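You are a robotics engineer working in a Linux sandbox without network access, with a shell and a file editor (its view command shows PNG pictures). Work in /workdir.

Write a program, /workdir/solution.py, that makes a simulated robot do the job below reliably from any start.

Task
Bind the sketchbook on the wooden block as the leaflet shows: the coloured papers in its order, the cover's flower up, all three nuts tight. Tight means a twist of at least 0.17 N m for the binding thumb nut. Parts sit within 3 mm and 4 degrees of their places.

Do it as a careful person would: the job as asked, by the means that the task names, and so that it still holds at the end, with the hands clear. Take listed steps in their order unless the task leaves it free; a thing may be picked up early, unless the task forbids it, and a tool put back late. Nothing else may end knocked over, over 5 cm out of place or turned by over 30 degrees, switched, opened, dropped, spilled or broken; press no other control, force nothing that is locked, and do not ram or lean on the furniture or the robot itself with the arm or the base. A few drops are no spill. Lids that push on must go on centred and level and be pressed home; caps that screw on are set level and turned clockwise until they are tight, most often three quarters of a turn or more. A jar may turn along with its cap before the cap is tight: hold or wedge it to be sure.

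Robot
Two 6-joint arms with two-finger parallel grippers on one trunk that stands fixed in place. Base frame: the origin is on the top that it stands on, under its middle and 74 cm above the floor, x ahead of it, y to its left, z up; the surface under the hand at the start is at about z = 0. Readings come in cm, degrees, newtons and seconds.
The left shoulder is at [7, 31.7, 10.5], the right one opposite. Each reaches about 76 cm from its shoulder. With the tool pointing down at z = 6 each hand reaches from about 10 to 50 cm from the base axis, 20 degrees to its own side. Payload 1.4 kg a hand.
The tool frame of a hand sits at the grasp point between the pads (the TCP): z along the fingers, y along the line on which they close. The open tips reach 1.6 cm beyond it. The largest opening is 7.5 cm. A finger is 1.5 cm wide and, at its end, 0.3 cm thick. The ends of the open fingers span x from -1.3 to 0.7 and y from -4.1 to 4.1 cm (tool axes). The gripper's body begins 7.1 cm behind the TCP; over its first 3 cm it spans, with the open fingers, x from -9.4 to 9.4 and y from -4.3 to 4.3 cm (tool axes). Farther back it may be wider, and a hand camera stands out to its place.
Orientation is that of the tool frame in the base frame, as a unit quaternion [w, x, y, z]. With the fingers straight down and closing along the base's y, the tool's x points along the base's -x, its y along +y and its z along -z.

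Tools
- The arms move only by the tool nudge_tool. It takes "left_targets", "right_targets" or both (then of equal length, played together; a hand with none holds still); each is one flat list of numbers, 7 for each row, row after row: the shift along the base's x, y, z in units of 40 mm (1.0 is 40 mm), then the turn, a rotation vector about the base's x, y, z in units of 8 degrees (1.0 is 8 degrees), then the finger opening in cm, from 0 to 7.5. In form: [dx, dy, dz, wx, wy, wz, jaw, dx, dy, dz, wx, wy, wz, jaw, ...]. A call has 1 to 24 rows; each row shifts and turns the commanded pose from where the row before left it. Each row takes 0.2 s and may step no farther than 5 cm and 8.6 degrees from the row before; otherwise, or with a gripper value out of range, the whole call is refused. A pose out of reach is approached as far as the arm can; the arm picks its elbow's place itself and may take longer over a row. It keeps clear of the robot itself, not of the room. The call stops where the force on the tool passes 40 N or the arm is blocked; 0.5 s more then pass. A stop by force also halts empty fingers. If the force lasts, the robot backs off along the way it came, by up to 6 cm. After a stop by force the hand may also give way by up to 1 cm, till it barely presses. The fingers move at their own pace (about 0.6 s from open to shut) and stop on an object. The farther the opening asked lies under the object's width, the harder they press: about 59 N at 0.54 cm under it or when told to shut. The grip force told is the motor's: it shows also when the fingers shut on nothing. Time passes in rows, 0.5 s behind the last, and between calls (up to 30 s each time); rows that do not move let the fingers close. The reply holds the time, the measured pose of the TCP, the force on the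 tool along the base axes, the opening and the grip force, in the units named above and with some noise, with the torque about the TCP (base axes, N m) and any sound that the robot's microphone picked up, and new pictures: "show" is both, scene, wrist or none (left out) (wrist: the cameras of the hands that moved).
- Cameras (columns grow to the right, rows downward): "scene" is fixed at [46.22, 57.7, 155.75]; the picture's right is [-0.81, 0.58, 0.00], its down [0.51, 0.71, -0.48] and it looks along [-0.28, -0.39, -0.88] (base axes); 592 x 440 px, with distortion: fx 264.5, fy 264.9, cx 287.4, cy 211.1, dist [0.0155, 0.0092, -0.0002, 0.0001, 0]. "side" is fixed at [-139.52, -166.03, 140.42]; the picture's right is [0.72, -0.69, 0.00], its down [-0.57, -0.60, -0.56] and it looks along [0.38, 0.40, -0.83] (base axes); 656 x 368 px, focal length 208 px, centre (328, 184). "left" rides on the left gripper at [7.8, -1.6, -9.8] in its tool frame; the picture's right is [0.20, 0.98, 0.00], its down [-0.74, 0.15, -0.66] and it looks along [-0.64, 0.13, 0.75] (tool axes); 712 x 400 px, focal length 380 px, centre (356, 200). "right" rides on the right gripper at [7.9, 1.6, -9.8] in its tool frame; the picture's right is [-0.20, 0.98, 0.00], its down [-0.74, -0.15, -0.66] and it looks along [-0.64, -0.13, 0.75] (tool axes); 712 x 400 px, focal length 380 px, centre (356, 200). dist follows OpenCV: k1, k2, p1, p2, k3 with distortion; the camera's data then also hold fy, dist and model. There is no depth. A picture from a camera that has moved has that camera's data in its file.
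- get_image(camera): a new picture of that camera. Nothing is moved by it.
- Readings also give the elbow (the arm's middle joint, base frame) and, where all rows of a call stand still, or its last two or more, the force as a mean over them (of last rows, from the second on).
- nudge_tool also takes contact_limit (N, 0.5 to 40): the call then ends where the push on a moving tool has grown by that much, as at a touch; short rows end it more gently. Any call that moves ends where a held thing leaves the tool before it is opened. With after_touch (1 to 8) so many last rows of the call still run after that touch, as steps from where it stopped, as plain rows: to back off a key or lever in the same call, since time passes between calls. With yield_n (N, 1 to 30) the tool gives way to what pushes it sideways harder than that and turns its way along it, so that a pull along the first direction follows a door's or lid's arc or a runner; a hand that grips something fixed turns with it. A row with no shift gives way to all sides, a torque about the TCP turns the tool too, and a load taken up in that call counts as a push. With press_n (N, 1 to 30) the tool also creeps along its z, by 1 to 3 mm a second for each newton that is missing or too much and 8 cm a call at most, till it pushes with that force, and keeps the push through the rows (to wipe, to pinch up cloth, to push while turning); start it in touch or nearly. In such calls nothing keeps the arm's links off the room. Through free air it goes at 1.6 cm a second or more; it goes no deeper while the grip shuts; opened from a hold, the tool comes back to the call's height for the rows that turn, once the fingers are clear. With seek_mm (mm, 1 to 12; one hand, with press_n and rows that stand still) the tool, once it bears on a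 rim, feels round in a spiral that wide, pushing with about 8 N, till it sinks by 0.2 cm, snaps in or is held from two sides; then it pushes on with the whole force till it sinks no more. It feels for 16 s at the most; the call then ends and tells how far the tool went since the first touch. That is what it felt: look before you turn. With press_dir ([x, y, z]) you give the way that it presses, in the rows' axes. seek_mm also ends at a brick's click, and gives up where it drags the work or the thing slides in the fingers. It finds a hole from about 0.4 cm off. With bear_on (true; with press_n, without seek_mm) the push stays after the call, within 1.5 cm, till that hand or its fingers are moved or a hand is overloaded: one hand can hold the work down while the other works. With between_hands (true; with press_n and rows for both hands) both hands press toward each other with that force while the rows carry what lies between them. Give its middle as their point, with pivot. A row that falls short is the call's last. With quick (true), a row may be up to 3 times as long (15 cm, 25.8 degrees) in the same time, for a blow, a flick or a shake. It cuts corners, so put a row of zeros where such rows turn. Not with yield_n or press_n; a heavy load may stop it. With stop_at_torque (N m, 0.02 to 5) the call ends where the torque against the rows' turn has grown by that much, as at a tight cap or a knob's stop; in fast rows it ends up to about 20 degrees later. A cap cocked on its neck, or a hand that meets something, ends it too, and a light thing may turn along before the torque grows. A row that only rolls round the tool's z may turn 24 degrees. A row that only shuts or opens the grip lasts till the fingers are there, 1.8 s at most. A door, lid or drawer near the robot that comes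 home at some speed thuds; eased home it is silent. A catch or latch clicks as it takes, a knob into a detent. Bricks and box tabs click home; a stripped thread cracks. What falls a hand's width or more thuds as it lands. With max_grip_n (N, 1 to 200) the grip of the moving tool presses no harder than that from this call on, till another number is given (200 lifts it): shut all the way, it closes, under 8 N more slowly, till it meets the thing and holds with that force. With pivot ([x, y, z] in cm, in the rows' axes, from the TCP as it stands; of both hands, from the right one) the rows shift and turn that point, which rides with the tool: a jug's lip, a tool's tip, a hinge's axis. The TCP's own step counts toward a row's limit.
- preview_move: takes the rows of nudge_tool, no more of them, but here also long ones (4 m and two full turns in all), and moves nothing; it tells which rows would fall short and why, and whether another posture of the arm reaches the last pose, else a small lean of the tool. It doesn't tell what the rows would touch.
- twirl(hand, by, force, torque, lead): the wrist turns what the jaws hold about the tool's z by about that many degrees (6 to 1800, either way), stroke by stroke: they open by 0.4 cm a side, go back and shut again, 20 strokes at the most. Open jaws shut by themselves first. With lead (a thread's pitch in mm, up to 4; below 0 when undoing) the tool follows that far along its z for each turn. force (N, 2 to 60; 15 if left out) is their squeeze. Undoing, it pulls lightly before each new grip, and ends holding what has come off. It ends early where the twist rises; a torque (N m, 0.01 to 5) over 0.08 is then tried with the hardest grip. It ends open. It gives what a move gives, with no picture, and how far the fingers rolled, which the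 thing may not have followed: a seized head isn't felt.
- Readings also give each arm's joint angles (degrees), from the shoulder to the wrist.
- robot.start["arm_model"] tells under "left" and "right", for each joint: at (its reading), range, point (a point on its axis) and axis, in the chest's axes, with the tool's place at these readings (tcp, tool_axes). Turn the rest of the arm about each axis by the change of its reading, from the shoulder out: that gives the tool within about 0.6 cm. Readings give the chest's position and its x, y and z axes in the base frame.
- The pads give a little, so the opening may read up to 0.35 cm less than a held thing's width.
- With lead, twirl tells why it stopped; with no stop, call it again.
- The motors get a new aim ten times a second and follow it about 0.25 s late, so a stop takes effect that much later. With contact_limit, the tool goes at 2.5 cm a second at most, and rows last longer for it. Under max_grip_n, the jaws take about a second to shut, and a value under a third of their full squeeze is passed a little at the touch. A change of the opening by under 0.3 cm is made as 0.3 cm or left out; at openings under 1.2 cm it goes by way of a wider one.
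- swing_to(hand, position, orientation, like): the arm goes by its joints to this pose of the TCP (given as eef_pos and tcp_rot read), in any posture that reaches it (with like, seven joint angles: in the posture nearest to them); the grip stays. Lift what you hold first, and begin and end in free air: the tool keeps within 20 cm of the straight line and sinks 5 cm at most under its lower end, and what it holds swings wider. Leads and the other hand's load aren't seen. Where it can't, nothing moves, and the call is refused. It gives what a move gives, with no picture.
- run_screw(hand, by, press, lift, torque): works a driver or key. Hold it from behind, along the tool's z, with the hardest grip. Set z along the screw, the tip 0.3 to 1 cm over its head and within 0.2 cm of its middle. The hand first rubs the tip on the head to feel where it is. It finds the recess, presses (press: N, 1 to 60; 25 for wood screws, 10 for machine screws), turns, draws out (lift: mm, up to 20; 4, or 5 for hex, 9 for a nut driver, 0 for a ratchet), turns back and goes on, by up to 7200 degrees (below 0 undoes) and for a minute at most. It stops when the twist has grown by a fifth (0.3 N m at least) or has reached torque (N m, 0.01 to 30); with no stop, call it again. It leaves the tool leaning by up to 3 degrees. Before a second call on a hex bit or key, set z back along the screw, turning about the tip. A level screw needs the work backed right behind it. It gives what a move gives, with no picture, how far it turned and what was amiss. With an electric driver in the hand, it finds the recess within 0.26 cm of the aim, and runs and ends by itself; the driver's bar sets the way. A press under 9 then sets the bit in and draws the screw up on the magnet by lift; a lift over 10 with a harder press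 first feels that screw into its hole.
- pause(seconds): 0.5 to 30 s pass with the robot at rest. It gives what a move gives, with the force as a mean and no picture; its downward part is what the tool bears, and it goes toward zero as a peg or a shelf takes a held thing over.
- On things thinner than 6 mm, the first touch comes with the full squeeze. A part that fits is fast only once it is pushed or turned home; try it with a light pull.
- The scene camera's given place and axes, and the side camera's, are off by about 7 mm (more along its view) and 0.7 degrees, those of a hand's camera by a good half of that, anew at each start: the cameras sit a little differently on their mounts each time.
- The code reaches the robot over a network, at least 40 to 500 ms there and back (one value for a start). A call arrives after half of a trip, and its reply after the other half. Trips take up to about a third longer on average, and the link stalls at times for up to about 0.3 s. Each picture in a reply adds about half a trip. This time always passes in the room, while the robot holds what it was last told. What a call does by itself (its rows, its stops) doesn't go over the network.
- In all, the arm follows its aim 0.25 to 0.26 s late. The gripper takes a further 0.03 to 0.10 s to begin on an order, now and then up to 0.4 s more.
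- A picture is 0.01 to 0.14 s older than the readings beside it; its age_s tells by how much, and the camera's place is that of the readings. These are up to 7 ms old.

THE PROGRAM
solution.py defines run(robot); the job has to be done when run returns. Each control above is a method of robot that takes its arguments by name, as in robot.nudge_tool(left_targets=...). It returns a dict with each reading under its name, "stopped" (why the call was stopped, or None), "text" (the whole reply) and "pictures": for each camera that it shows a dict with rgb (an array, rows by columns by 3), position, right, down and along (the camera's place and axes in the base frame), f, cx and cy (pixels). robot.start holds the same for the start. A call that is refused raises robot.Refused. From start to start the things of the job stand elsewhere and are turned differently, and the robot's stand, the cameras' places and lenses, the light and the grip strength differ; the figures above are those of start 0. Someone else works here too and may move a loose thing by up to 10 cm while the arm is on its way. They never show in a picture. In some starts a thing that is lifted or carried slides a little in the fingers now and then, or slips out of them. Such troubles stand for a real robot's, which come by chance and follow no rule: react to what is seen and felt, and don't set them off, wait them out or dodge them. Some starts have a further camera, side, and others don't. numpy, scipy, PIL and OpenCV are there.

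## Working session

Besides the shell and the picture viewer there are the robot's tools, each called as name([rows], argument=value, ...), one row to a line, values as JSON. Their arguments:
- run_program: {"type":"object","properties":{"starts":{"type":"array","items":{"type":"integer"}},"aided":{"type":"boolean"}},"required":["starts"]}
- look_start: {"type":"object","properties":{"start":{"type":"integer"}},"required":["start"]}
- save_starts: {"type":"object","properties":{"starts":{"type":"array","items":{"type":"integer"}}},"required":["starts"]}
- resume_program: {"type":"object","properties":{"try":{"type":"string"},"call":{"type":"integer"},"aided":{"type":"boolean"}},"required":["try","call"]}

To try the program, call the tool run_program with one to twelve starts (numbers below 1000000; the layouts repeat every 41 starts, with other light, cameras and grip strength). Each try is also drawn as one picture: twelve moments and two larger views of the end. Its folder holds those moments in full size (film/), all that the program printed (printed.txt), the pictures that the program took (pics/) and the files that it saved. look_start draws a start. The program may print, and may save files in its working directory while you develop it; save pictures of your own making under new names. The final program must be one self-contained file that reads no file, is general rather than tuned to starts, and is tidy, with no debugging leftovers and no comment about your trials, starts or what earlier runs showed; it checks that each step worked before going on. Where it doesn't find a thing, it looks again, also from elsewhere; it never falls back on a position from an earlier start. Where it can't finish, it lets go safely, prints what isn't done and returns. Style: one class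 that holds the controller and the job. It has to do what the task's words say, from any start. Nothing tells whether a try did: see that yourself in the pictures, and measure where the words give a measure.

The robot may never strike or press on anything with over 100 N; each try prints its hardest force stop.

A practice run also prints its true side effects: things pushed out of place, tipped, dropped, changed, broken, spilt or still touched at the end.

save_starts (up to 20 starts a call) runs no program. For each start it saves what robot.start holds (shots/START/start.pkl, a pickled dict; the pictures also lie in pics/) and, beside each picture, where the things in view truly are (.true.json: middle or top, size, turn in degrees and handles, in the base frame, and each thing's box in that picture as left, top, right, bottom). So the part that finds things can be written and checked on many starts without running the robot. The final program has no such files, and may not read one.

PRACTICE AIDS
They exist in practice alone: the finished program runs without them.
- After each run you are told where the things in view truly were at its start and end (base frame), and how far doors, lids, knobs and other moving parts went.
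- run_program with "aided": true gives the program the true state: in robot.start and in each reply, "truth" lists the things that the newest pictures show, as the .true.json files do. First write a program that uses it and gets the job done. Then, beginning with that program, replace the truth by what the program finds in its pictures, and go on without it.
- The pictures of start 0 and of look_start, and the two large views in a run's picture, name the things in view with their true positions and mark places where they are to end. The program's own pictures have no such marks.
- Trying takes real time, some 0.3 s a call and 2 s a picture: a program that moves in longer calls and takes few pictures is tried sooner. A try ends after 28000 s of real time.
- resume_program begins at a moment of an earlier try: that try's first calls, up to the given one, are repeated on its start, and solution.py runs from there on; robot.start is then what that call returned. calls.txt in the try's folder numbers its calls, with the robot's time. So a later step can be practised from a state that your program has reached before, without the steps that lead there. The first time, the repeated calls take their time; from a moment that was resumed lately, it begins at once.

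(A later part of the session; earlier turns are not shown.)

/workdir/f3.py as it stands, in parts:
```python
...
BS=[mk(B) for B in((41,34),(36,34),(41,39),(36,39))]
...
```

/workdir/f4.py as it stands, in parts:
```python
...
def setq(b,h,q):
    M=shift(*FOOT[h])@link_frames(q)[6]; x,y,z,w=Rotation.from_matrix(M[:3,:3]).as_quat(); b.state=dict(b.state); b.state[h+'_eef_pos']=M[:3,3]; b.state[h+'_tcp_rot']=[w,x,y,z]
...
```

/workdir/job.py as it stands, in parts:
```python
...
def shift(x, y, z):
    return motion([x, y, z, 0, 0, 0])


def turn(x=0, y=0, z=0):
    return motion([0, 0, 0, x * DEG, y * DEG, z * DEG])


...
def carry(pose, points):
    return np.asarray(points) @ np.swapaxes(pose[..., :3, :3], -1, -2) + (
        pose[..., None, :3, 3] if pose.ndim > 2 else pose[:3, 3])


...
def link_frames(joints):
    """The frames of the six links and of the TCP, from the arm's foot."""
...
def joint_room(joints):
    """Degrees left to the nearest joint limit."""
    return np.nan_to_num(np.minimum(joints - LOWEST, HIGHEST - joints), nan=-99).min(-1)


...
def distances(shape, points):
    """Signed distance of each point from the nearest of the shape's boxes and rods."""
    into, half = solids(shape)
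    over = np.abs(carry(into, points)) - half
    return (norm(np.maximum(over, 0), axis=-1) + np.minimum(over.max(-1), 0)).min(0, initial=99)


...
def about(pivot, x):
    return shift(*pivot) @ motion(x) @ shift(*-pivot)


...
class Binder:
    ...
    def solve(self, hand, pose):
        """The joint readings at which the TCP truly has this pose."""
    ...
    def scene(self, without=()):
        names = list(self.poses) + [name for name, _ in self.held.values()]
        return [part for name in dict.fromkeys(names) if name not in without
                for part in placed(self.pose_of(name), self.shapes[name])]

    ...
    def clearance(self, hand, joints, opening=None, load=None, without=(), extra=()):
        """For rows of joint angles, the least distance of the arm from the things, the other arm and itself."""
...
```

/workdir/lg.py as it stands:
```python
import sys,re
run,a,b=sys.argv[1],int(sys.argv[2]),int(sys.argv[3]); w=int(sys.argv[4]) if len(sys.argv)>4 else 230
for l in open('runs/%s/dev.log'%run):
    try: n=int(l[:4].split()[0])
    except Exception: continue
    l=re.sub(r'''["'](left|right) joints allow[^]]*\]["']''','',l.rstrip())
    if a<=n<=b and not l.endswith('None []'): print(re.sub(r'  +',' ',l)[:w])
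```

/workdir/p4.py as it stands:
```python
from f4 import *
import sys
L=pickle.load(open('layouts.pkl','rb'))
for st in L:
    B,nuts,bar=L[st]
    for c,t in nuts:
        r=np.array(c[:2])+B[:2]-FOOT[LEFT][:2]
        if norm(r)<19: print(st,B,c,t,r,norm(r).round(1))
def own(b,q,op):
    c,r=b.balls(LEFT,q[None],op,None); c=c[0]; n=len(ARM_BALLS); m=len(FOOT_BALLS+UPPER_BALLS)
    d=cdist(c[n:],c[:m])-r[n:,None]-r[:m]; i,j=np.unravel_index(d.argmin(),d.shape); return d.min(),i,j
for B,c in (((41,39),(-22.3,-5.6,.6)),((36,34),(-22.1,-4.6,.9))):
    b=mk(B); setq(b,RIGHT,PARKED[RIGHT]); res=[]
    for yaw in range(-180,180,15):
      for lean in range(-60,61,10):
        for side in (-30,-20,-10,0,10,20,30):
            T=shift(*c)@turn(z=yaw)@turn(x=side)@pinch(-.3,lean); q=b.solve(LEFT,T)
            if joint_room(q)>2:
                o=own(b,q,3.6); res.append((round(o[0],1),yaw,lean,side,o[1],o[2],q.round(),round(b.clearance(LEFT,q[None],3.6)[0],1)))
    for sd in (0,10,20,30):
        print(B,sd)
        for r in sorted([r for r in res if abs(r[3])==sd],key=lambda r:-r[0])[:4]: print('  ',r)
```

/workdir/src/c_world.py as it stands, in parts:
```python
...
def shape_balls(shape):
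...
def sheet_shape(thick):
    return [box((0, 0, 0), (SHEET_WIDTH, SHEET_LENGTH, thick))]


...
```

View /workdir/start0/pics/000_scene.png

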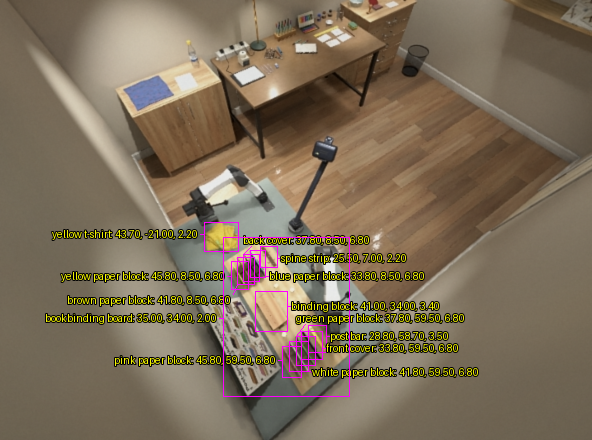

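```bash
cd /workdir; cat > k1.py <<'E'
from f4 import *
def ev(b,H,verbose=False):
    ql=[b.solve(LEFT,H@LEFT_GRASP@shift(0,0,-d)) for d in (0,4.5)]
    qr=[b.solve(RIGHT,H@g) for g in (RIGHT_GRASP,RIGHT_GRASP@shift(0,0,-5),SHEET_VIEW)]
    room=min(joint_room(q) for q in ql+qr); sw=max(abs(q[4]) for q in ql+qr)
    if verbose: print([q.round() for q in ql+qr])
    return room,sw,ql,qr
if __name__=='__main__':
  for b in BS:
    print(ev(b,HANDOVER,1)[:2])
    print('draw end',[b.solve(LEFT,shift(0,0,15.5)@about(carry(b.poses[n],[5.9,0,0]),[0,0,0,0,-30*DEG,0])@b.poses[n]@LEFT_GRASP).round() for n in ('blue paper','yellow paper','front cover','pink paper')])
    print('thread',b.solve(RIGHT,shift(2.7,0,13.6)@turn(y=6)@shift(-4.8,0,0)@RIGHT_GRASP).round(),'watch',b.solve(LEFT,WATCH@inverse(MOUNT[LEFT])).round())
E
python3 k1.py; python3 lg.py 019_start89 262 286 220
```

```text
[array([-48., -44., 138.,  17.,  39.,  65.]), array([-61., -49., 135.,  31.,  51.,  57.]), array([ 45.,   4., 108.,  -4.,   8.,  95.]), array([ 44.,  -6., 115.,  -0.,   9.,  95.]), array([37., 17., 74., 16., 38., 93.])]
(np.float64(22.897073456928524), np.float64(50.825986979722714))
draw end [array([-34., -28., 106.,  59., -14.,  60.]), array([-20.,  -5.,  90.,  56., -23.,  71.]), array([ 51., -17., 101.,  52.,   3., -48.]), array([ 34.,   2.,  84.,  51.,  14., -60.])]
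thread [ 74.  45.  87. -33. -51.  99.] watch [  28.   -0.   88.   66.  -25. -101.]
[array([-64., -49., 137.,  31.,  54.,  54.]), array([-84., -46., 128.,  60.,  69.,  27.]), array([ 51.,  -3., 116.,  -4.,   2.,  97.]), array([ 51., -14., 121.,   1.,   2.,  97.]), array([42.,  8., 86., 13., 34., 95.])]
(np.float64(18.628087940264706), np.float64(69.3719120597353))
draw end [array([-46., -36., 110.,  62.,  -6.,  52.]), array([-24., -15.,  98.,  56., -21.,  68.]), array([ 62., -23., 104.,  54.,  -5., -40.]), array([ 39.,  -7.,  92.,  51.,  11., -56.])]
thread [ 79.  43.  91. -33. -57. 101.] watch [ 34.  -9.  95.  70. -27. -96.]
[array([-32., -53., 141.,  20.,  24.,  71.]), array([-44., -60., 138.,  33.,  35.,  66.]), array([50., 12., 99., -3.,  3., 97.]), array([ 50.,   2., 108.,  -1.,   3.,  97.]), array([42., 26., 63., 18., 33., 95.])]
(np.float64(21.256383303162295), np.float64(35.490007942789056))
draw end [array([-18., -31., 107.,  66., -25.,  73.]), array([-10.,  -7.,  91.,  61., -29.,  80.]), array([ 57.,  -9.,  94.,  50.,  -2., -43.]), array([ 41.,   9.,  77.,  51.,  10., -55.])]
thread [ 75.  56.  67. -23. -53. 100.] watch [ 36.   7.  80.  71. -28. -93.]
[array([-50., -62., 140.,  33.,  41.,  64.]), array([-79., -59., 131.,  62.,  66.,  37.]), array([ 56.,   6., 107.,  -4.,  -3.,  99.]), array([ 56.,  -5., 114.,  -1.,  -3.,  99.]), array([47., 16., 76., 14., 29., 97.])]
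(np.float64(19.218225608061033), np.float64(65.96716624221558))
draw end [array([-26., -40., 110.,  69., -19.,  66.]), array([-12., -17.,  99.,  62., -28.,  78.]), array([ 67., -14.,  98.,  52.,  -9., -36.]), array([ 47.,   0.,  86.,  49.,   6., -51.])]
thread [ 80.  53.  72. -24. -58. 101.] watch [ 42.  -1.  88.  74. -31. -87.]
262 jaws left 2.6 F[0. 0. 1.] T[ 0.02 -0.04 -0.01] w2.58 g 0.1
262 route left 0 vias to [-13. -0. 99. 71. -35. 76.] 0.1s
265 locate left 0.93 523 [0.04 0.12 -0.03 | 0.07 -0.06 0.14]
265 sight blue paper 0.96 215 at [-7.18 -25.52 6.81 | 0.03 89.71 -0.03] d [0.02 -0.02 0.01 | 0.00 -0.29 -0.03] truth [ -7.2 -25.5 6.8] y90 t90
267 line left [ -7.2 -19.72 11.11] err [0.02 -0.07 0.01 | 0.17 0.04 -0.04] F[-2. 2. -2.] T[-0.01 -0.01 -0.04] w2.58 room 32
268 jaws left 0 F[-2. 0. 1.] T[0.03 0.03 0.05] w0.42 g 52.1
269 through left 6 err [-0.21 0.16 -0.26 | 0.22 0.55 -0.02] F[ 1. -0. 1.] T[ 0.02 0.08 -0.06] w0.42 g 51.8
269 route left 0 vias to [-48. -44. 137. 17. 38. 65.] 0.0s
271 jaws right 2.6 F[-1. -0. -2.] T[ 0.01 0.01 -0.04] w2.64 g 0.1
271 route right 0 vias to [36. 18. 74. 16. 41. 96.] 0.0s
273 locate right 0.92 278 [-0.02 0.04 -0.03 | -0.01 -0.00 -0.01]
273 sight blue paper 0.98 194 at [-1.93 -15.90 23.95 | -4.79 19.66 29.43] d [-0.02 0.17 0.06 | 0.04 -0.22 0.16] truth [ -1.9 -15.9 24. ] y120 t160
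273 route right 1 vias to [ 42. -5. 115. -0. 12. 98.] 0.0s
275 line right [ -6.3 -26.9 27.27] err [-0.09 0.01 -0.27 | -0.14 0.40 -0.09] F[2. 1. 2.] T[-0.03 0.05 0.02] w2.64 room 20
278 line right [ -3.45 -23.11 25.69] err [0.05 0.03 0.10 | 0.36 -0.27 -0.24] F[-1. -1. -1.] T[-0.01 -0.02 0.01] w2.64 room 20
279 jaws right 0 F[-2. -2. -1.] T[ 0. -0.05 -0.01] w0.42 g 51.6
280 jaws left 2.6 F[-0. 0. -1.] T[0. 0. 0.04] w2.64 g 0.1
281 step left [-4.29 0.50 1.26 | 0.00 0.00 0.00] went [-4.18 0.21 1.39 | -0.04 -0.75 -0.43] F[ 1. -0. -0.] T[-0.06 -0.01 -0.05] w2.64
281 route left 1 vias to [ 29. -1. 88. 65. -26. -99.] 1.1s
283 !! nudge_tool None ["left hand out of reach, approached as far as the arm can: row 3 (row 3: the arm can't take that pose from this posture; short by 1.6 cm and 3.0 degrees)", ]
283 route left 1 vias to [ 29. -1. 88. 65. -26. -99.] 7.5s
284 !! nudge_tool None ['left hand out of reach, approached as far as the arm can: row 11 (row 11: joint 4 at its end (1 is at the shoulder); short by 0.8 cm and 3.0 degrees)', ]
284 route left 1 vias to [ 29. -1. 88. 65. -26. -99.] 9.4s
285 !! nudge_tool None ['left hand out of reach, approached as far as the arm can: row 1 (row 1: joint 4 at its end (1 is at the shoulder); short by 0.9 cm and 4.0 degrees)', ]
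285 TROUBLE the left arm did not get to its place
285 route right 0 vias to [ 44. 5. 108. -3. 10. 98.] 0.0s
```

```bash
cd /workdir; cat > k2.py <<'E'
from k1 import *
rng=np.random.default_rng(1)
def rad(q): return norm(link_frames(q)[4][:2,3])
for b in BS:
    b.poses['bar']=SEAT; b.poses['stack']=shift(-2.1,0,7.7); b.shapes['stack']=sheet_shape(3.6); b.opening={LEFT:2.6,RIGHT:2.6}; b.shapes['x']=sheet_shape(.5)
def mkH(p): return shift(*p[:3])@turn(z=p[3])@turn(y=p[4])@turn(x=p[5])
def sc(p,full=False):
    H=mkH(p); out=[]
    for b in BS:
        room,sw,ql,qr=ev(b,H)
        if not room>10: return None
        out.append((room,sw,min(map(rad,ql+qr))))
    o=np.array(out); r=(o[:,0].min(),o[:,1].max(),o[:,2].min())
    if r[1]>50 or r[2]<11: return None
    cl=[];pc=[]
    for b in BS:
        room,sw,ql,qr=ev(b,H); setq(b,RIGHT,qr[0]); setq(b,LEFT,ql[0])
        b.poses['x']=H
        cl.append(min(b.clearance(LEFT,np.array(ql),without=['x']).min(),b.clearance(RIGHT,np.array(qr),without=['x']).min(),(distances(b.scene(['x'])+KEEP_OUT,carry(H,shape_balls(b.shapes['x'])[:,:3]))).min()))
        w=b.solve(LEFT,WATCH@inverse(MOUNT[LEFT])); pc.append(b.clearance(LEFT,np.linspace(ql[1],w,16)).min()); del b.poses['x']
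    return r+(min(cl),min(pc))
res=[]
print(sc([-2,-16,24,30,20,0]))
for i in range(6000):
    p=rng.uniform([-6,-22,18,0,-10,-40],[8,0,32,70,70,40]).round(); r=sc(p)
    if r: res.append((min(r[0]-20,0)/5+min(35-r[1],0)/10+min(r[2]-15,0)/2+min(r[3]-2.5,0)*2+min(r[4]-2.2,0),p,np.round(r,1)))
for r in sorted(res,key=lambda r:-r[0])[:25]: print('%.2f'%r[0],r[1],r[2])
E
time python3 k2.py
```

```text
None
-4.28 [  7. -20.  27.  30.  18.   6.] [18.2 49.2 14.4  3.3  0. ]
-4.46 [  8. -17.  28.   6.  -1.  -6.] [15.5 44.9 12.6  3.3  0.8]
-4.85 [  6. -19.  22.  23.  15.   6.] [16.  38.5 11.   3.2  0.5]
-4.86 [  8. -13.  27.  15.   3.  11.] [14.3 36.  11.3  3.3  0.4]
-4.89 [  7. -18.  26.  29.  18.   7.] [16.3 45.9 12.9  3.1  0.2]
-5.14 [  7. -20.  21.   2.   3.   2.] [10.7 44.1 12.7  3.3  1. ]
-5.71 [  7. -14.  22.  12.   8.  11.] [12.1 41.2 11.1  3.1  0.6]
-6.68 [  7. -21.  24.  25.  -3.  12.] [11.1 48.6 13.2  3.3 -0.4]
-10.82 [  7. -14.  19.  14.   8.  14.] [10.9 34.2 11.1 -0.2  0.6]
real	0m10.334s
user	0m10.320s
sys	0m0.166s
```

```bash
cd /workdir; cat > k2.py <<'E'
from f4 import *
rng=np.random.default_rng(1)
def rad(q): return norm(link_frames(q)[4][:2,3])
for b in BS:
    b.poses['bar']=SEAT; b.poses['stack']=shift(-2.1,0,7.7); b.shapes['stack']=sheet_shape(3.6); b.opening={LEFT:2.6,RIGHT:2.6}; b.shapes['x']=sheet_shape(.5)
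def mkH(p): return shift(*p[:3])@turn(z=p[3])@turn(y=p[4])@turn(x=p[5])
def ev(b,H):
    ql=[b.solve(LEFT,H@shift(0,d,0)@LEFT_GRASP) for d in (0,5)]
    qr=[b.solve(RIGHT,H@g) for g in (RIGHT_GRASP,RIGHT_GRASP@shift(0,0,-5),SHEET_VIEW)]
    return min(joint_room(q) for q in ql+qr),max(abs(q[4]) for q in ql+qr),ql,qr
def sc(p,full=False):
    H=mkH(p); out=[]
    for b in BS:
        room,sw,ql,qr=ev(b,H)
        if not room>5: return None
        out.append((room,sw,min(map(rad,ql+qr))))
        if full: print([q.round() for q in ql+qr])
    o=np.array(out); r=(o[:,0].min(),o[:,1].max(),o[:,2].min())
    if not full and (r[1]>55 or r[2]<9): return None
    cl=[];pc=[]
    for b in BS:
        room,sw,ql,qr=ev(b,H); setq(b,RIGHT,qr[0]); setq(b,LEFT,ql[0])
        b.poses['x']=H
        cl.append(min(b.clearance(LEFT,np.array(ql),without=['x']).min(),b.clearance(RIGHT,np.array(qr),without=['x']).min(),(distances(b.scene(['x'])+KEEP_OUT,carry(H,shape_balls(b.shapes['x'])[:,:3]))).min()))
        w=b.solve(LEFT,WATCH@inverse(MOUNT[LEFT])); pc.append(b.clearance(LEFT,np.linspace(ql[1],w,16))[1:].min()); del b.poses['x']
    return r+(min(cl),min(pc))
def val(r): return min(r[0]-20,0)/5+min(35-r[1],0)/10+min(r[2]-15,0)/2+min(r[3]-3,0)*2+min(r[4]-2.2,0)
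if __name__=='__main__':
  print(sc([-2,-16,24,30,20,0],1))
  res=[]
  for i in range(7000):
    if i<4000: p=rng.uniform([-4,-24,18,0,-10,-40],[10,0,34,70,70,40]).round()
    else: res.sort(key=lambda r:-r[0]); p=(res[rng.integers(min(len(res),8))][1]+rng.normal(0,[1,1.5,1.5,4,4,4])).round()
    if i>4600: break
    r=sc(p)
    if r: res.append((val(r),p,np.round(r,1)))
  for r in sorted(res,key=lambda r:-r[0])[:12]: print('%.2f'%r[0],r[1],r[2])
  sc(res[0][1],1)
E
time python3 k2.py
```

```text
[array([-48., -44., 138.,  17.,  39.,  65.]), array([-42., -57., 141.,  25.,  33.,  67.]), array([ 45.,   4., 108.,  -4.,   8.,  95.]), array([ 44.,  -6., 115.,  -0.,   9.,  95.]), array([37., 17., 74., 16., 38., 93.])]
[array([-64., -49., 137.,  31.,  54.,  54.]), array([-67., -61., 138.,  44.,  57.,  52.]), array([ 51.,  -3., 116.,  -4.,   2.,  97.]), array([ 51., -14., 121.,   1.,   2.,  97.]), array([42.,  8., 86., 13., 34., 95.])]
[array([-32., -53., 141.,  20.,  24.,  71.]), array([-15., -64., 142.,  28.,   8.,  76.]), array([50., 12., 99., -3.,  3., 97.]), array([ 50.,   2., 108.,  -1.,   3.,  97.]), array([42., 26., 63., 18., 33., 95.])]
[array([-50., -62., 140.,  33.,  41.,  64.]), array([-36., -74., 140.,  42.,  28.,  69.]), array([ 56.,   6., 107.,  -4.,  -3.,  99.]), array([ 56.,  -5., 114.,  -1.,  -3.,  99.]), array([47., 16., 76., 14., 29., 97.])]
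(np.float64(14.33000783152194), np.float64(56.801635700760166), np.float64(3.6539470659483038), np.float64(3.326808009070036), np.float64(-0.7554897495449355))
0.00 [  9. -19.  32.  13.   3.  -6.] [30.4 27.7 15.3  3.3  2.8]
0.00 [ 10. -19.  33.  17.   2.  -4.] [30.4 30.2 15.5  3.3  2.6]
0.00 [  7. -26.  26.   7.  13.  -7.] [23.1 23.3 15.   3.3  2.8]
0.00 [ 10. -21.  33.  15.   0. -12.] [25.1 26.2 16.1  3.3  2.6]
0.00 [  8. -19.  36.  11. -10.  -7.] [24.8 33.1 15.6  3.3  2.6]
0.00 [  8. -23.  36.   9.   4.  -7.] [30.2 23.7 15.1  3.3  2.9]
0.00 [ 11. -18.  34.  12.   3.  -1.] [26.7 33.1 17.6  3.3  2.8]
0.00 [ 10. -22.  35.   8.   7.  -4.] [25.6 29.1 17.4  3.3  3.1]
0.00 [ 10. -18.  34.  13.   1.   0.] [27.3 31.4 16.5  3.3  2.7]
0.00 [ 10. -19.  31.  17.   7.   2.] [22.5 32.  15.7  3.3  2.7]
0.00 [  7. -26.  26.   4.  13.  -7.] [21.2 29.  15.6  3.3  2.9]
0.00 [ 11. -22.  34.  12.   1.  -8.] [33.  25.6 17.5  3.3  2.9]
[array([-21., -26., 135., -20.,  -1.,  83.]), array([-10., -32., 140., -19., -12.,  83.]), array([ 41.,   9.,  98., -12.,  -6.,  86.]), array([ 42.,  -2., 108., -11.,  -7.,  86.]), array([35., 19., 61., 17., 23., 85.])]
[array([-27., -38., 141., -14.,   5.,  83.]), array([-13., -46., 144., -10.,  -9.,  83.]), array([ 46.,   1., 106., -12., -11.,  87.]), array([ 48., -10., 115., -10., -13.,  87.]), array([39.,  9., 74., 14., 19., 86.])]
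[array([ -9., -29., 137., -19., -13.,  83.]), array([  4., -33., 140., -18., -26.,  83.]), array([ 46.,  17.,  88., -10., -11.,  87.]), array([ 48.,   6., 100., -11., -13.,  87.]), array([40., 28., 48., 21., 18., 86.])]
[array([-11., -43., 142., -11., -11.,  83.]), array([  6., -47., 145.,  -9., -28.,  83.]), array([ 52.,   9.,  97., -11., -17.,  87.]), array([ 54.,  -1., 107., -11., -19.,  87.]), array([45., 17., 64., 16., 13., 86.])]
real	1m9.661s
user	1m4.447s
sys	0m4.971s
```

```bash
cd /workdir; cat > k3.py <<'E'
from k2 import *
for p in ([5,-22,27,12,10,-5],[4,-24,26,10,10,-5],[4,-24,26,5,15,-5],[3,-24,27,5,15,-10],[5,-24,26,10,15,-5],[5,-24,28,10,10,-10],[6,-22,28,10,10,-10],[4,-22,30,5,10,-10],[2,-26,28,0,15,-10],[2,-26,28,0,25,-10]):
    r=sc(p); print(p,r and np.round(r,1))
sc([5,-24,28,10,10,-10],1)
E
python3 k3.py
```

```text
[5, -22, 27, 12, 10, -5] [24.2 23.5 11.6  3.3  2.6]
[4, -24, 26, 10, 10, -5] [23.  25.8 11.2  3.3  2.6]
[4, -24, 26, 5, 15, -5] [16.2 33.3 12.5  3.3  2.7]
[3, -24, 27, 5, 15, -10] [19.  34.2 11.1  3.3  2.6]
[5, -24, 26, 10, 15, -5] [20.2 24.2 12.4  3.3  2.6]
[5, -24, 28, 10, 10, -10] [23.7 23.9 12.   3.3  2.6]
[6, -22, 28, 10, 10, -10] [24.  24.3 12.8  3.3  2.6]
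[4, -22, 30, 5, 10, -10] [23.6 37.  12.1  3.3  2.7]
[2, -26, 28, 0, 15, -10] [14.2 43.2 11.5  3.3  2.7]
[2, -26, 28, 0, 25, -10] [ 6.  35.6 12.2  3.3  2.7]
[array([-34., -29., 141., -20.,  10.,  76.]), array([-24., -38., 147., -17.,  -1.,  76.]), array([ 41.,  -4., 110.,  -3.,  -8.,  86.]), array([ 42., -14., 116.,   1., -10.,  87.]), array([34.,  8., 75., 23., 21., 84.])]
[array([-44., -40., 146., -13.,  19.,  75.]), array([-32., -51., 150.,  -7.,   8.,  76.]), array([ 47., -11., 117.,  -2., -15.,  88.]), array([ 50., -22., 121.,   4., -18.,  89.]), array([39., -1., 85., 21., 17., 86.])]
[array([-22., -36., 144., -16.,  -2.,  76.]), array([ -8., -42., 148., -14., -16.,  77.]), array([ 47.,   4., 102.,  -3., -14.,  88.]), array([ 49.,  -6., 110.,   0., -16.,  88.]), array([40., 15., 66., 23., 16., 86.])]
[array([-29., -49., 148.,  -7.,   5.,  76.]), array([-11., -57., 151.,  -1., -13.,  77.]), array([ 53.,  -3., 109.,  -2., -20.,  89.]), array([ 57., -13., 115.,   2., -24.,  90.]), array([45.,  6., 77., 21., 11., 87.])]
```

```bash
cd /workdir; (timeout 500 python3 p4.py | cut -c1-170) ; for r in 84 85 87 88 93 91; do grep -h -E "step left \[0.00 0.00 -0.80|TIGHT" runs/019_start$r/dev.log | cut -c1-200; done
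```

```text
2 [41. 34.  0.] [-20.8  -5.    1.5] 0 [14.18 -1.  ] 14.2
4 [36. 39.  0.] [-15.7  -8.3   1.5] 0 [14.28  0.7 ] 14.3
6 [41. 34.  0.] [-21.9   5.4   0.8] 26 [13.08  9.4 ] 16.1
7 [41. 34.  0.] [-25.    8.6   0.6] 0 [ 9.98 12.6 ] 16.1
11 [41. 34.  0.] [-19.4   1.7   1.5] 0 [15.58  5.7 ] 16.6
13 [36. 34.  0.] [-25.4   8.3   0.6] 0 [ 4.58 12.3 ] 13.1
14 [36. 34.  0.] [-22.3  10.8   0.6] 0 [ 7.68 14.8 ] 16.7
14 [36. 34.  0.] [-22.1  -4.6   0.9] 31 [ 7.88 -0.6 ] 7.9
15 [41. 34.  0.] [-17.2  -1.8   1.5] 0 [17.78  2.2 ] 17.9
17 [36. 39.  0.] [-11.8  -4.9   1.5] 0 [18.18  4.1 ] 18.6
23 [36. 39.  0.] [-15.3  -6.7   1.5] 0 [14.68  2.3 ] 14.9
24 [36. 34.  0.] [-21.7   8.5   1.1] 57 [ 8.28 12.5 ] 15.0
25 [41. 34.  0.] [-19.9   5.8   1.5] 0 [15.08  9.8 ] 18.0
28 [36. 39.  0.] [-18.    3.6   1.5] 0 [11.98 12.6 ] 17.4
30 [41. 39.  0.] [-22.3  -5.6   0.6] 0 [12.68  3.4 ] 13.1
31 [41. 34.  0.] [-22.   -1.4   0.8] 24 [12.98  2.6 ] 13.2
34 [41. 34.  0.] [-24.5 -13.4   0.6] 0 [10.48 -9.4 ] 14.1
37 [41. 34.  0.] [-26.5   0.2   0.6] 0 [8.48 4.2 ] 9.5
40 [41. 34.  0.] [-22.4   1.4   0.6] 0 [12.58  5.4 ] 13.7
(41, 39) 0
   (np.float64(5.3), 60, -50, 0, np.int64(3), np.int64(6), array([ 40.,  33., 119.,  76., -15., -13.]), np.float64(-1.9))
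   (np.float64(5.2), 60, -60, 0, np.int64(3), np.int64(7), array([ 41.,  43., 114.,  81., -16., -10.]), np.float64(-4.8))
   (np.float64(5.2), 60, -40, 0, np.int64(3), np.int64(6), array([ 39.,  23., 124.,  70., -13., -16.]), np.float64(-0.7))
   (np.float64(5.2), 75, -60, 0, np.int64(21), np.int64(0), array([ 50.,  41., 119.,  78., -21., -13.]), np.float64(-4.8))
(41, 39) 10
   (np.float64(5.9), 45, -60, 10, np.int64(21), np.int64(0), array([ 31.,  46., 109.,  85.,  -7., -16.]), np.float64(-5.0))
   (np.float64(5.8), 45, -50, 10, np.int64(21), np.int64(0), array([ 29.,  37., 114.,  80.,  -6., -18.]), np.float64(-3.3))
   (np.float64(5.7), 45, -40, 10, np.int64(21), np.int64(0), array([ 27.,  27., 119.,  74.,  -4., -20.]), np.float64(-3.1))
   (np.float64(5.5), 45, -30, 10, np.int64(3), np.int64(5), array([ 25.,  18., 125.,  69.,  -2., -22.]), np.float64(-0.7))
(41, 39) 20
   (np.float64(6.3), 30, -50, 20, np.int64(21), np.int64(0), array([ 18.,  39., 111.,  82.,   3., -23.]), np.float64(-5.6))
   (np.float64(6.2), 30, -40, 20, np.int64(21), np.int64(0), array([ 16.,  30., 116.,  77.,   5., -24.]), np.float64(-4.4))
   (np.float64(5.8), 45, -50, 20, np.int64(21), np.int64(0), array([ 27.,  39., 112.,  82.,  -2., -27.]), np.float64(-4.2))
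   (np.float64(5.8), 45, -40, 20, np.int64(21), np.int64(0), array([ 24.,  30., 117.,  77.,   1., -29.]), np.float64(-4.4))
(41, 39) 30
   (np.float64(6.7), 15, -50, 30, np.int64(21), np.int64(0), array([  7.,  41., 111.,  84.,  13., -28.]), np.float64(-4.9))
   (np.float64(6.3), 15, -40, 30, np.int64(3), np.int64(6), array([  4.,  32., 116.,  78.,  15., -28.]), np.float64(-5.4))
   (np.float64(6.3), 30, -50, 30, np.int64(21), np.int64(0), array([ 16.,  41., 110.,  85.,   7., -32.]), np.float64(-4.8))
   (np.float64(6.2), 30, -40, 30, np.int64(21), np.int64(0), array([ 12.,  33., 115.,  80.,  10., -33.]), np.float64(-5.5))
(36, 34) 0
   (np.float64(1.6), 0, -60, 0, np.int64(21), np.int64(0), array([ -1.,  39., 122.,  79.,  -1.,  -1.]), np.float64(-4.6))
   (np.float64(1.4), -15, -60, 0, np.int64(20), np.int64(0), array([-12.,  39., 122.,  78.,   3.,   2.]), np.float64(-4.6))
   (np.float64(1.1), 0, -50, 0, np.int64(3), np.int64(6), array([ -1.,  29., 127.,  74.,  -1.,  -1.]), np.float64(-6.6))
   (np.float64(1.1), 15, -60, 0, np.int64(21), np.int64(0), array([  9.,  39., 123.,  78.,  -5.,  -3.]), np.float64(-4.6))
(36, 34) 10
   (np.float64(1.6), 0, -60, 10, np.int64(21), np.int64(0), array([ -3.,  40., 122.,  79.,   2., -10.]), np.float64(-4.7))
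   (np.float64(1.5), 0, -50, 10, np.int64(21), np.int64(0), array([ -5.,  30., 126.,  75.,   3., -11.]), np.float64(-6.5))
   (np.float64(1.4), -15, -60, -10, np.int64(20), np.int64(0), array([-10.,  40., 122.,  79.,  -0.,  11.]), np.float64(-4.7))
   (np.float64(1.4), -15, -60, 10, np.int64(20), np.int64(0), array([-14.,  40., 122.,  79.,   6.,  -8.]), np.float64(-4.7))
(36, 34) 20
   (np.float64(1.6), 0, -60, -20, np.int64(3), np.int64(6), array([  2.,  41., 122.,  80.,  -8.,  19.]), np.float64(-5.0))
   (np.float64(1.5), -15, -60, 20, np.int64(20), np.int64(0), array([-16.,  40., 122.,  79.,   9., -18.]), np.float64(-5.0))
   (np.float64(1.5), 0, -60, 20, np.int64(21), np.int64(0), array([ -5.,  41., 121.,  80.,   5., -20.]), np.float64(-5.0))
   (np.float64(1.4), -15, -50, 20, np.int64(20), np.int64(0), array([-18.,  31., 127.,  75.,  10., -17.]), np.float64(-2.4))
(36, 34) 30
   (np.float64(1.7), 0, -60, -30, np.int64(20), np.int64(0), array([  4.,  42., 121.,  81., -11.,  28.]), np.float64(-5.5))
   (np.float64(1.7), 0, -50, -30, np.int64(20), np.int64(0), array([  8.,  33., 125.,  77., -12.,  29.]), np.float64(-5.2))
   (np.float64(1.6), -15, -60, 30, np.int64(20), np.int64(0), array([-17.,  42., 121.,  81.,  12., -28.]), np.float64(-5.5))
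   (np.float64(1.5), -15, -50, 30, np.int64(20), np.int64(0), array([-21.,  33., 126.,  76.,  14., -27.]), np.float64(-3.2))
589  step left [0.00 0.00 -0.80 | 0.00 0.00 0.00] went [-0.04 -0.08 -0.53 | 0.03 -0.35 -0.13] F[ 1. -1.  1.] T[0.02 0.03 0.05] w2.29
650 TIGHT nut 1 stroke 10 yaw 44  truth [ 2.7 -0.1 10.5] y-23 t0
736  step left [0.00 0.00 -0.80 | 0.00 0.00 0.00] went [-0.04 0.02 -0.69 | -0.04 -0.27 0.13] F[ 2. -0.  7.] T[0.06 0.08 0.01] w2.29
815 TIGHT nut 2 stroke 12 yaw 39  truth [ 2.8 -0.1 10.4] y107 t0 [ 2.7 -5.3 10.4] y61 t0
879  step left [0.00 0.00 -0.80 | 0.00 0.00 0.00] went [0.11 0.02 -0.66 | 0.22 -0.29 0.14] F[2. 1. 0.] T[-0.01  0.1   0.  ] w2.29
953 TIGHT nut 3 stroke 12 yaw 46  truth [ 2.8  5.1 10.4] y23 t1 [ 2.8 -0.1 10.4] y108 t1 [ 2.7 -5.3 10.4] y-98 t1
541  step left [0.00 0.00 -0.80 | 0.00 0.00 0.00] went [0.02 0.10 -0.31 | 0.01 -0.74 0.06] F[-0. -1.  9.] T[-0.02 -0.02  0.01] w2.16
604 TIGHT nut 1 stroke 10 yaw -30  truth [ 2.8  0.  10.5] y81 t0
685  step left [0.00 0.00 -0.80 | 0.00 0.00 0.00] went [0.03 -0.02 -0.57 | -0.01 -0.25 -0.13] F[1. 0. 5.] T[0.1  0.15 0.  ] w2.18
756 TIGHT nut 2 stroke 12 yaw 14  truth [ 2.9 -0.1 10.4] y-178 t0 [ 2.8 -5.3 10.4] y127 t0
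813  step left [0.00 0.00 -0.80 | 0.00 0.00 0.00] went [0.06 -0.02 -0.59 | 0.09 -0.22 0.03] F[ 3. -1.  5.] T[ 0.02  0.14 -0.02] w2.16
885 TIGHT nut 3 stroke 12 yaw 39  truth [ 2.8 -0.1 10.4] y-178 t1 [ 2.8  5.1 10.4] y-30 t1 [ 2.7 -5.3 10.4] y-10 t1
550  step left [0.00 0.00 -0.80 | 0.00 0.00 0.00] went [-0.05 0.04 -0.64 | -0.12 -0.04 0.10] F[2. 0. 6.] T[0.   0.11 0.  ] w2.16
614 TIGHT nut 1 stroke 10 yaw 36  truth [ 2.7  0.  10.5] y-122 t0
711  step left [0.00 0.00 -0.80 | 0.00 0.00 0.00] went [-0.01 -0.06 -0.58 | -0.08 -0.50 -0.12] F[ 4. -0.  7.] T[ 0.04  0.17 -0.01] w2.16
790 TIGHT nut 2 stroke 12 yaw 8  truth [ 2.8 -0.1 10.4] y-1 t1 [ 2.7 -5.3 10.4] y76 t1
856  step left [0.00 0.00 -0.80 | 0.00 0.00 0.00] went [-0.16 -0.08 -0.40 | 0.17 -0.19 0.00] F[2. 1. 8.] T[-0.03  0.01  0.02] w2.30
933 TIGHT nut 3 stroke 12 yaw -10  truth [ 2.7  5.3 10.4] y-32 t1 [ 2.7  0.1 10.4] y0 t1
546  step left [0.00 0.00 -0.80 | 0.00 0.00 0.00] went [-0.08 0.05 -0.83 | 0.16 -0.06 -0.10] F[3. 1. 6.] T[-0.08  0.1  -0.03] w2.30
610 TIGHT nut 1 stroke 10 yaw 52  truth [ 2.7 -0.1 10.5] y-62 t0
690  step left [0.00 0.00 -0.80 | 0.00 0.00 0.00] went [-0.05 0.04 -0.76 | -0.09 0.23 -0.03] F[ 2. -1.  1.] T[ 0.06  0.07 -0.01] w2.27
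765 TIGHT nut 2 stroke 12 yaw 25  truth [ 2.7 -5.3 10.4] y137 t0 [ 2.7 -0.1 10.4] y71 t0
845  step left [0.00 0.00 -0.80 | 0.00 0.00 0.00] went [0.04 -0.03 -0.62 | 0.02 -0.35 -0.04] F[ 2. -1.  6.] T[0.02 0.05 0.  ] w2.27
921 TIGHT nut 3 stroke 12 yaw 27  truth [ 2.7  5.2 10.4] y-85 t1 [ 2.6 -5.2 10.4] y8 t1 [ 2.7  0.  10.4] y74 t1
536  step left [0.00 0.00 -0.80 | 0.00 0.00 0.00] went [-0.12 -0.02 -0.68 | -0.15 -0.29 0.07] F[ 3. -0.  3.] T[0.03 0.06 0.02] w2.28
601 TIGHT nut 1 stroke 10 yaw 46  truth [-13.8   5.2   1.5] y-33 t0 [ 2.7  0.  10.5] y158 t0 [-10.6 -21.3   1.5] y-125 t0
672  step left [0.00 0.00 -0.80 | 0.00 0.00 0.00] went [-0.01 0.03 -0.52 | -0.12 -0.04 0.09] F[ 3. -1.  5.] T[0.01 0.13 0.03] w2.17
748 TIGHT nut 2 stroke 12 yaw 27  truth [-13.8   5.2   1.5] y-33 t0 [ 2.7 -0.1 10.4] y-61 t0 [ 2.6 -5.3 10.4] y-41 t0
819  step left [0.00 0.00 -0.80 | 0.00 0.00 0.00] went [0.01 0.04 -0.45 | 0.25 -0.03 0.02] F[1. 0. 9.] T[-0.04  0.01 -0.02] w2.17
895 TIGHT nut 3 stroke 12 yaw 15  truth [ 2.8  5.1 10.4] y-53 t0 [ 2.7 -0.1 10.4] y-60 t0 [ 2.6 -5.3 10.4] y148 t0
533  step left [0.00 0.00 -0.80 | 0.00 0.00 0.00] went [0.06 0.06 -0.40 | 0.04 -0.48 0.00] F[ 1. -1. 11.] T[ 0.02 -0.01 -0.02] w2.16
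```

```bash
cd /workdir; python3 lg.py 019_start91 520 545 210; echo; python3 lg.py 019_start85 536 546 210; echo;  python3 lg.py 019_start87 850 862 210; grep -h -A4 "step left \[0.00 0.00 -0.80" runs/019_start8[4578]/dev.log | grep sight | cut -c1-150
```

```text
520 jaws left 0 F[-2. 2. 7.] T[-0.31 -0.28 -0.08] w2.18 g 20.4
521 step left [0.00 0.00 4.00 | 0.00 0.00 0.00] went [0.64 0.55 3.76 | 1.39 -0.82 0.17] F[-0. -0. -1.] T[-0.01 -0.01 -0.02] w2.16
521 route left 1 vias to [ 5. 18. 78. 68. 8. -31.] 0.1s
523 locate left 0.72 459 [-0.05 -0.03 -0.09 | 0.11 -0.09 -0.07]
523 sight nut 1 0.97 39 at [2.65 -0.33 13.25 | -0.22 -0.07 39.89] d [0.12 -0.26 0.10 | 0.09 -0.34 0.00] truth [-21.8 7.8 1. ] y106 t44 [ 2.7 -0.2 13.2] y152 t0
524 step left [0.04 0.23 -1.07 | 0.19 0.14 0.13] went [-0.03 0.16 -0.99 | -0.04 0.35 0.24] F[3. 1. 1.] T[-0.02 0.03 -0.03] w2.16
525 locate left 0.74 459 [0.02 -0.11 -0.05 | -0.02 0.06 -0.11]
525 sight nut 1 0.97 39 at [2.60 -0.31 12.20 | -0.34 0.43 40.03] d [-0.03 -0.01 0.01 | -0.21 0.02 0.00] truth [-21.8 7.8 1. ] y106 t44 [ 2.6 -0.2 12.1] y152 t1
526 step left [0.06 0.14 -0.01 | 0.32 -0.20 0.00] went [0.15 0.15 0.02 | 0.58 -0.29 0.16] F[3. 1. 1.] T[-0.03 0.02 0. ] w2.16
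527 locate left 0.71 440 [0.03 0.01 0.02 | 0.01 -0.07 0.06]
527 sight nut 1 0.97 39 at [2.76 -0.15 12.22 | 0.00 -0.02 40.24] d [-0.03 -0.03 -0.03 | -0.13 0.06 -0.00] truth [-21.8 7.8 1. ] y106 t44 [ 2.8 -0.1 12.1] y152 t0
528 locate left 0.70 436 [0.00 -0.02 -0.02 | -0.05 0.04 0.02]
528 sight nut 1 0.97 39 at [2.75 -0.19 12.18 | -0.02 0.07 40.26] d [-0.01 -0.01 -0.02 | 0.00 0.04 -0.00] truth [-21.8 7.8 1. ] y106 t44 [ 2.8 -0.1 12.1] y152 t0
529 step left [-0.06 0.09 -0.59 | 0.07 -0.05 -0.26] went [-0.17 0.06 -0.70 | -0.06 0.10 0.11] F[-0. -1. 0.] T[0. 0.04 0.01] w2.16
530 locate left 0.74 434 [-0.02 0.05 0.09 | -0.14 0.06 0.03]
530 sight nut 1 0.97 38 at [2.57 -0.08 11.60 | -0.10 0.26 40.40] d [0.02 0.02 0.06 | 0.06 -0.00 -0.00] truth [-21.8 7.8 1. ] y106 t44 [ 2.7 -0.1 11.5] y152 t1
531 step left [0.08 -0.02 -0.01 | 0.13 -0.14 -0.27] went [0.06 -0.05 -0.01 | 0.10 -0.20 -0.23] F[-0. -1. -1.] T[0.01 0.04 0.03] w2.16
532 locate left 0.73 441 [0.02 0.01 0.01 | 0.06 -0.05 -0.04]
532 sight nut 1 1.00 40 at [2.66 -0.11 11.64 | -0.07 -0.02 40.13] d [-0.01 0.00 0.02 | -0.04 0.01 -0.00] truth [-21.8 7.8 1. ] y106 t44 [ 2.7 -0.1 11.5] y152 t0
533 step left [0.00 0.00 -0.80 | 0.00 0.00 0.00] went [0.06 0.06 -0.40 | 0.04 -0.48 0.00] F[ 1. -1. 11.] T[ 0.02 -0.01 -0.02] w2.16
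534 through left 14 err [0.13 0.23 0.02 | 0.88 -0.65 0.39] F[0. 1. 7.] T[-0.02 0.06 0.01] w2.16 g 26.1
535 jaws left 3.4 F[-1. 0. 1.] T[0.04 0. 0. ] w3.36 g 0.1
536 locate left 0.84 479 [-0.26 0.06 0.02 | 0.11 -0.02 0.54]
536 sight nut 1 0.49 50 at [2.90 0.65 10.64 | 1.97 -1.65 39.99] d [0.21 0.75 -0.20 | 2.37 -0.86 0.00] truth [-21.8 7.8 1. ] y106 t44 [ 2.9 0.8 10.9] y53 t36
536 TROUBLE the nut 1 did not take to its post
537 step left [0.00 0.00 3.50 | 0.00 0.00 0.00] went [-0.13 -0.02 3.46 | 0.09 -0.07 -0.05] F[-5. -0. -3.] T[-0.02 -0.04 0.02] w3.36
538 jaws left 7.5 F[-3. -0. -1.] T[ 0.01 0.02 -0.01] w7.50 g 0.1
538 route left 0 vias to [-20. -20. 102. 85. 40. 90.] 0.0s
540 locate left 0.73 245 [-0.25 -0.03 -0.11 | 0.09 -0.20 -0.21]
540 route left 0 vias to [ 20. 0. 82. 85. -40. -90.] 0.1s
543 locate left 0.76 656 [-0.12 -0.06 -0.10 | -0.07 0.01 0.16]
543 detect 2 1s [('nut 1', None)] truth [-21.8 7.8 1. ] y106 t44 [ 2.9 0.8 10.9] y53 t36
543 route left 0 vias to [-30. -20. 102. 80. 0. -30.] 0.0s
545 locate left 0.87 792 [-0.06 -0.06 0.01 | -0.03 -0.06 0.01]
545 route left 0 vias to [ 45. 0. 82. 85. -40. -90.] 0.0s

536 locate left 0.69 422 [0.02 -0.02 -0.01 | 0.02 0.04 0.02]
536 sight nut 1 0.95 37 at [2.72 -0.11 12.20 | 0.16 0.24 40.05] d [-0.02 -0.02 -0.01 | -0.00 0.04 0.00] truth [ 2.8 -0.1 12.2] y-160 t0
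537 step left [-0.06 0.07 -0.62 | -0.06 -0.27 -0.05] went [-0.03 0.02 -0.69 | -0.04 0.37 0.11] F[1. 1. 1.] T[ 0. 0.04 -0.03] w2.16
538 locate left 0.69 412 [0.04 0.05 0.04 | -0.07 -0.04 0.12]
538 sight nut 1 0.95 37 at [2.73 -0.05 11.61 | 0.20 0.56 40.28] d [0.02 -0.01 0.07 | 0.04 -0.01 -0.00] truth [ 2.8 -0.1 11.5] y-160 t0
539 step left [-0.05 0.00 -0.02 | 0.01 -0.41 -0.20] went [-0.04 0.04 -0.10 | 0.02 -0.38 -0.00] F[2. 0. 2.] T[0. 0.02 0.02] w2.16
540 locate left 0.68 402 [-0.06 -0.04 -0.06 | 0.11 0.08 -0.14]
540 sight nut 1 0.92 36 at [2.61 -0.05 11.46 | 0.23 0.27 40.13] d [-0.04 0.00 0.00 | 0.00 0.04 0.00] truth [ 2.7 0. 11.4] y-160 t0
541 step left [0.00 0.00 -0.80 | 0.00 0.00 0.00] went [0.02 0.10 -0.31 | 0.01 -0.74 0.06] F[-0. -1. 9.] T[-0.02 -0.02 0.01] w2.16
542 through left 14 err [-0.03 0.05 -0.28 | 0.18 0.37 0.45] F[-3. -1. -2.] T[0.08 0. 0.06] w2.16 g 26.4
543 jaws left 3.4 F[-3. -2. -1.] T[-0.01 0.03 0.04] w3.36 g 0.1
544 locate left 0.82 447 [-0.30 -0.03 0.12 | 0.01 -0.00 0.50]
544 sight nut 1 0.87 104 at [2.65 -0.04 10.89 | -0.81 0.55 40.00] d [-0.02 0.01 0.06 | -0.93 0.23 -0.00] truth [ 2.8 0. 10.8] y101 t0
544 MARK nut 1 t 794.0
545 jaws left 3.4 F[-2. -1. -0.] T[-0.02 0.03 0.02] w3.36 g 0.1
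546 through left 19 err [-0.11 0.28 0.08 | 6.52 -1.52 -0.67] F[-3. 0. -1.] T[-0.05 -0.01 -0.07] w3.36 g 0.1

850 step left [0.00 0.02 0.14 | 0.02 0.01 -0.21] went [0.22 -0.00 0.23 | 0.10 -0.32 -0.12] F[-1. 1. -1.] T[-0.05 0.01 0.01] w2.30
851 locate left 0.85 446 [-0.02 0.05 0.13 | -0.04 -0.11 0.03]
851 sight nut 3 1.00 43 at [2.78 5.15 11.69 | -0.11 -0.46 40.21] d [-0.06 -0.00 -0.05 | 0.01 -0.02 0.00] truth [ 2.8 5.1 11.6] y-6 t1 [ 2.7 0. 10.4] y-1 t1
852 step left [-0.11 -0.01 -0.08 | -0.04 0.33 -0.14] went [-0.14 -0.01 -0.09 | -0.06 0.36 -0.35] F[-2. -1. -1.] T[ 0. 0. -0.03] w2.30
853 locate left 0.83 438 [-0.02 -0.02 -0.08 | 0.12 0.00 0.12]
853 sight nut 3 1.00 43 at [2.68 5.11 11.59 | 0.09 -0.15 39.98] d [0.08 -0.03 0.05 | 0.02 -0.01 0.00] truth [ 2.7 5.1 11.6] y-7 t1 [ 2.7 0. 10.4] y-1 t1
854 step left [-0.04 0.02 -0.00 | -0.09 0.08 0.01] went [-0.01 0.00 -0.00 | -0.00 -0.00 0.00] F[ 1. 1. -0.] T[-0.05 0.01 -0.03] w2.30
855 locate left 0.82 431 [-0.02 0.03 0.04 | -0.07 -0.03 -0.04]
855 sight nut 3 1.00 43 at [2.66 5.12 11.62 | 0.03 -0.18 39.94] d [0.01 -0.00 0.00 | 0.02 -0.02 0.00] truth [ 2.7 5.1 11.6] y-7 t1 [ 2.7 0. 10.4] y-1 t1
856 step left [0.00 0.00 -0.80 | 0.00 0.00 0.00] went [-0.16 -0.08 -0.40 | 0.17 -0.19 0.00] F[2. 1. 8.] T[-0.03 0.01 0.02] w2.30
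857 through left 14 err [0.17 -0.02 -0.38 | 0.12 -0.69 0.45] F[-3. -1. 2.] T[ 0. -0.01 0.03] w2.30 g 22.8
858 jaws left 3.4 F[-3. 0. -1.] T[-0.04 -0.04 0.06] w3.40 g 0.2
859 locate left 0.78 323 [0.08 -0.08 0.06 | -0.02 0.16 -0.18]
859 sight nut 3 0.97 115 at [2.76 5.22 10.93 | 0.22 0.48 40.00] d [0.14 0.09 0.10 | 0.04 0.51 0.00] truth [ 2.7 5.2 10.9] y-106 t1 [ 2.7 0. 10.4] y-1 t1
859 MARK nut 3 t 1443.7
860 jaws left 3.4 F[-3. -1. -1.] T[-0.01 -0.03 0.01] w3.40 g 0.0
861 through left 19 err [-0.24 -0.07 -0.17 | 0.64 -0.21 -0.47] F[-2. -0. -2.] T[ 0.01 -0.05 -0.03] w3.40 g 0.1
```

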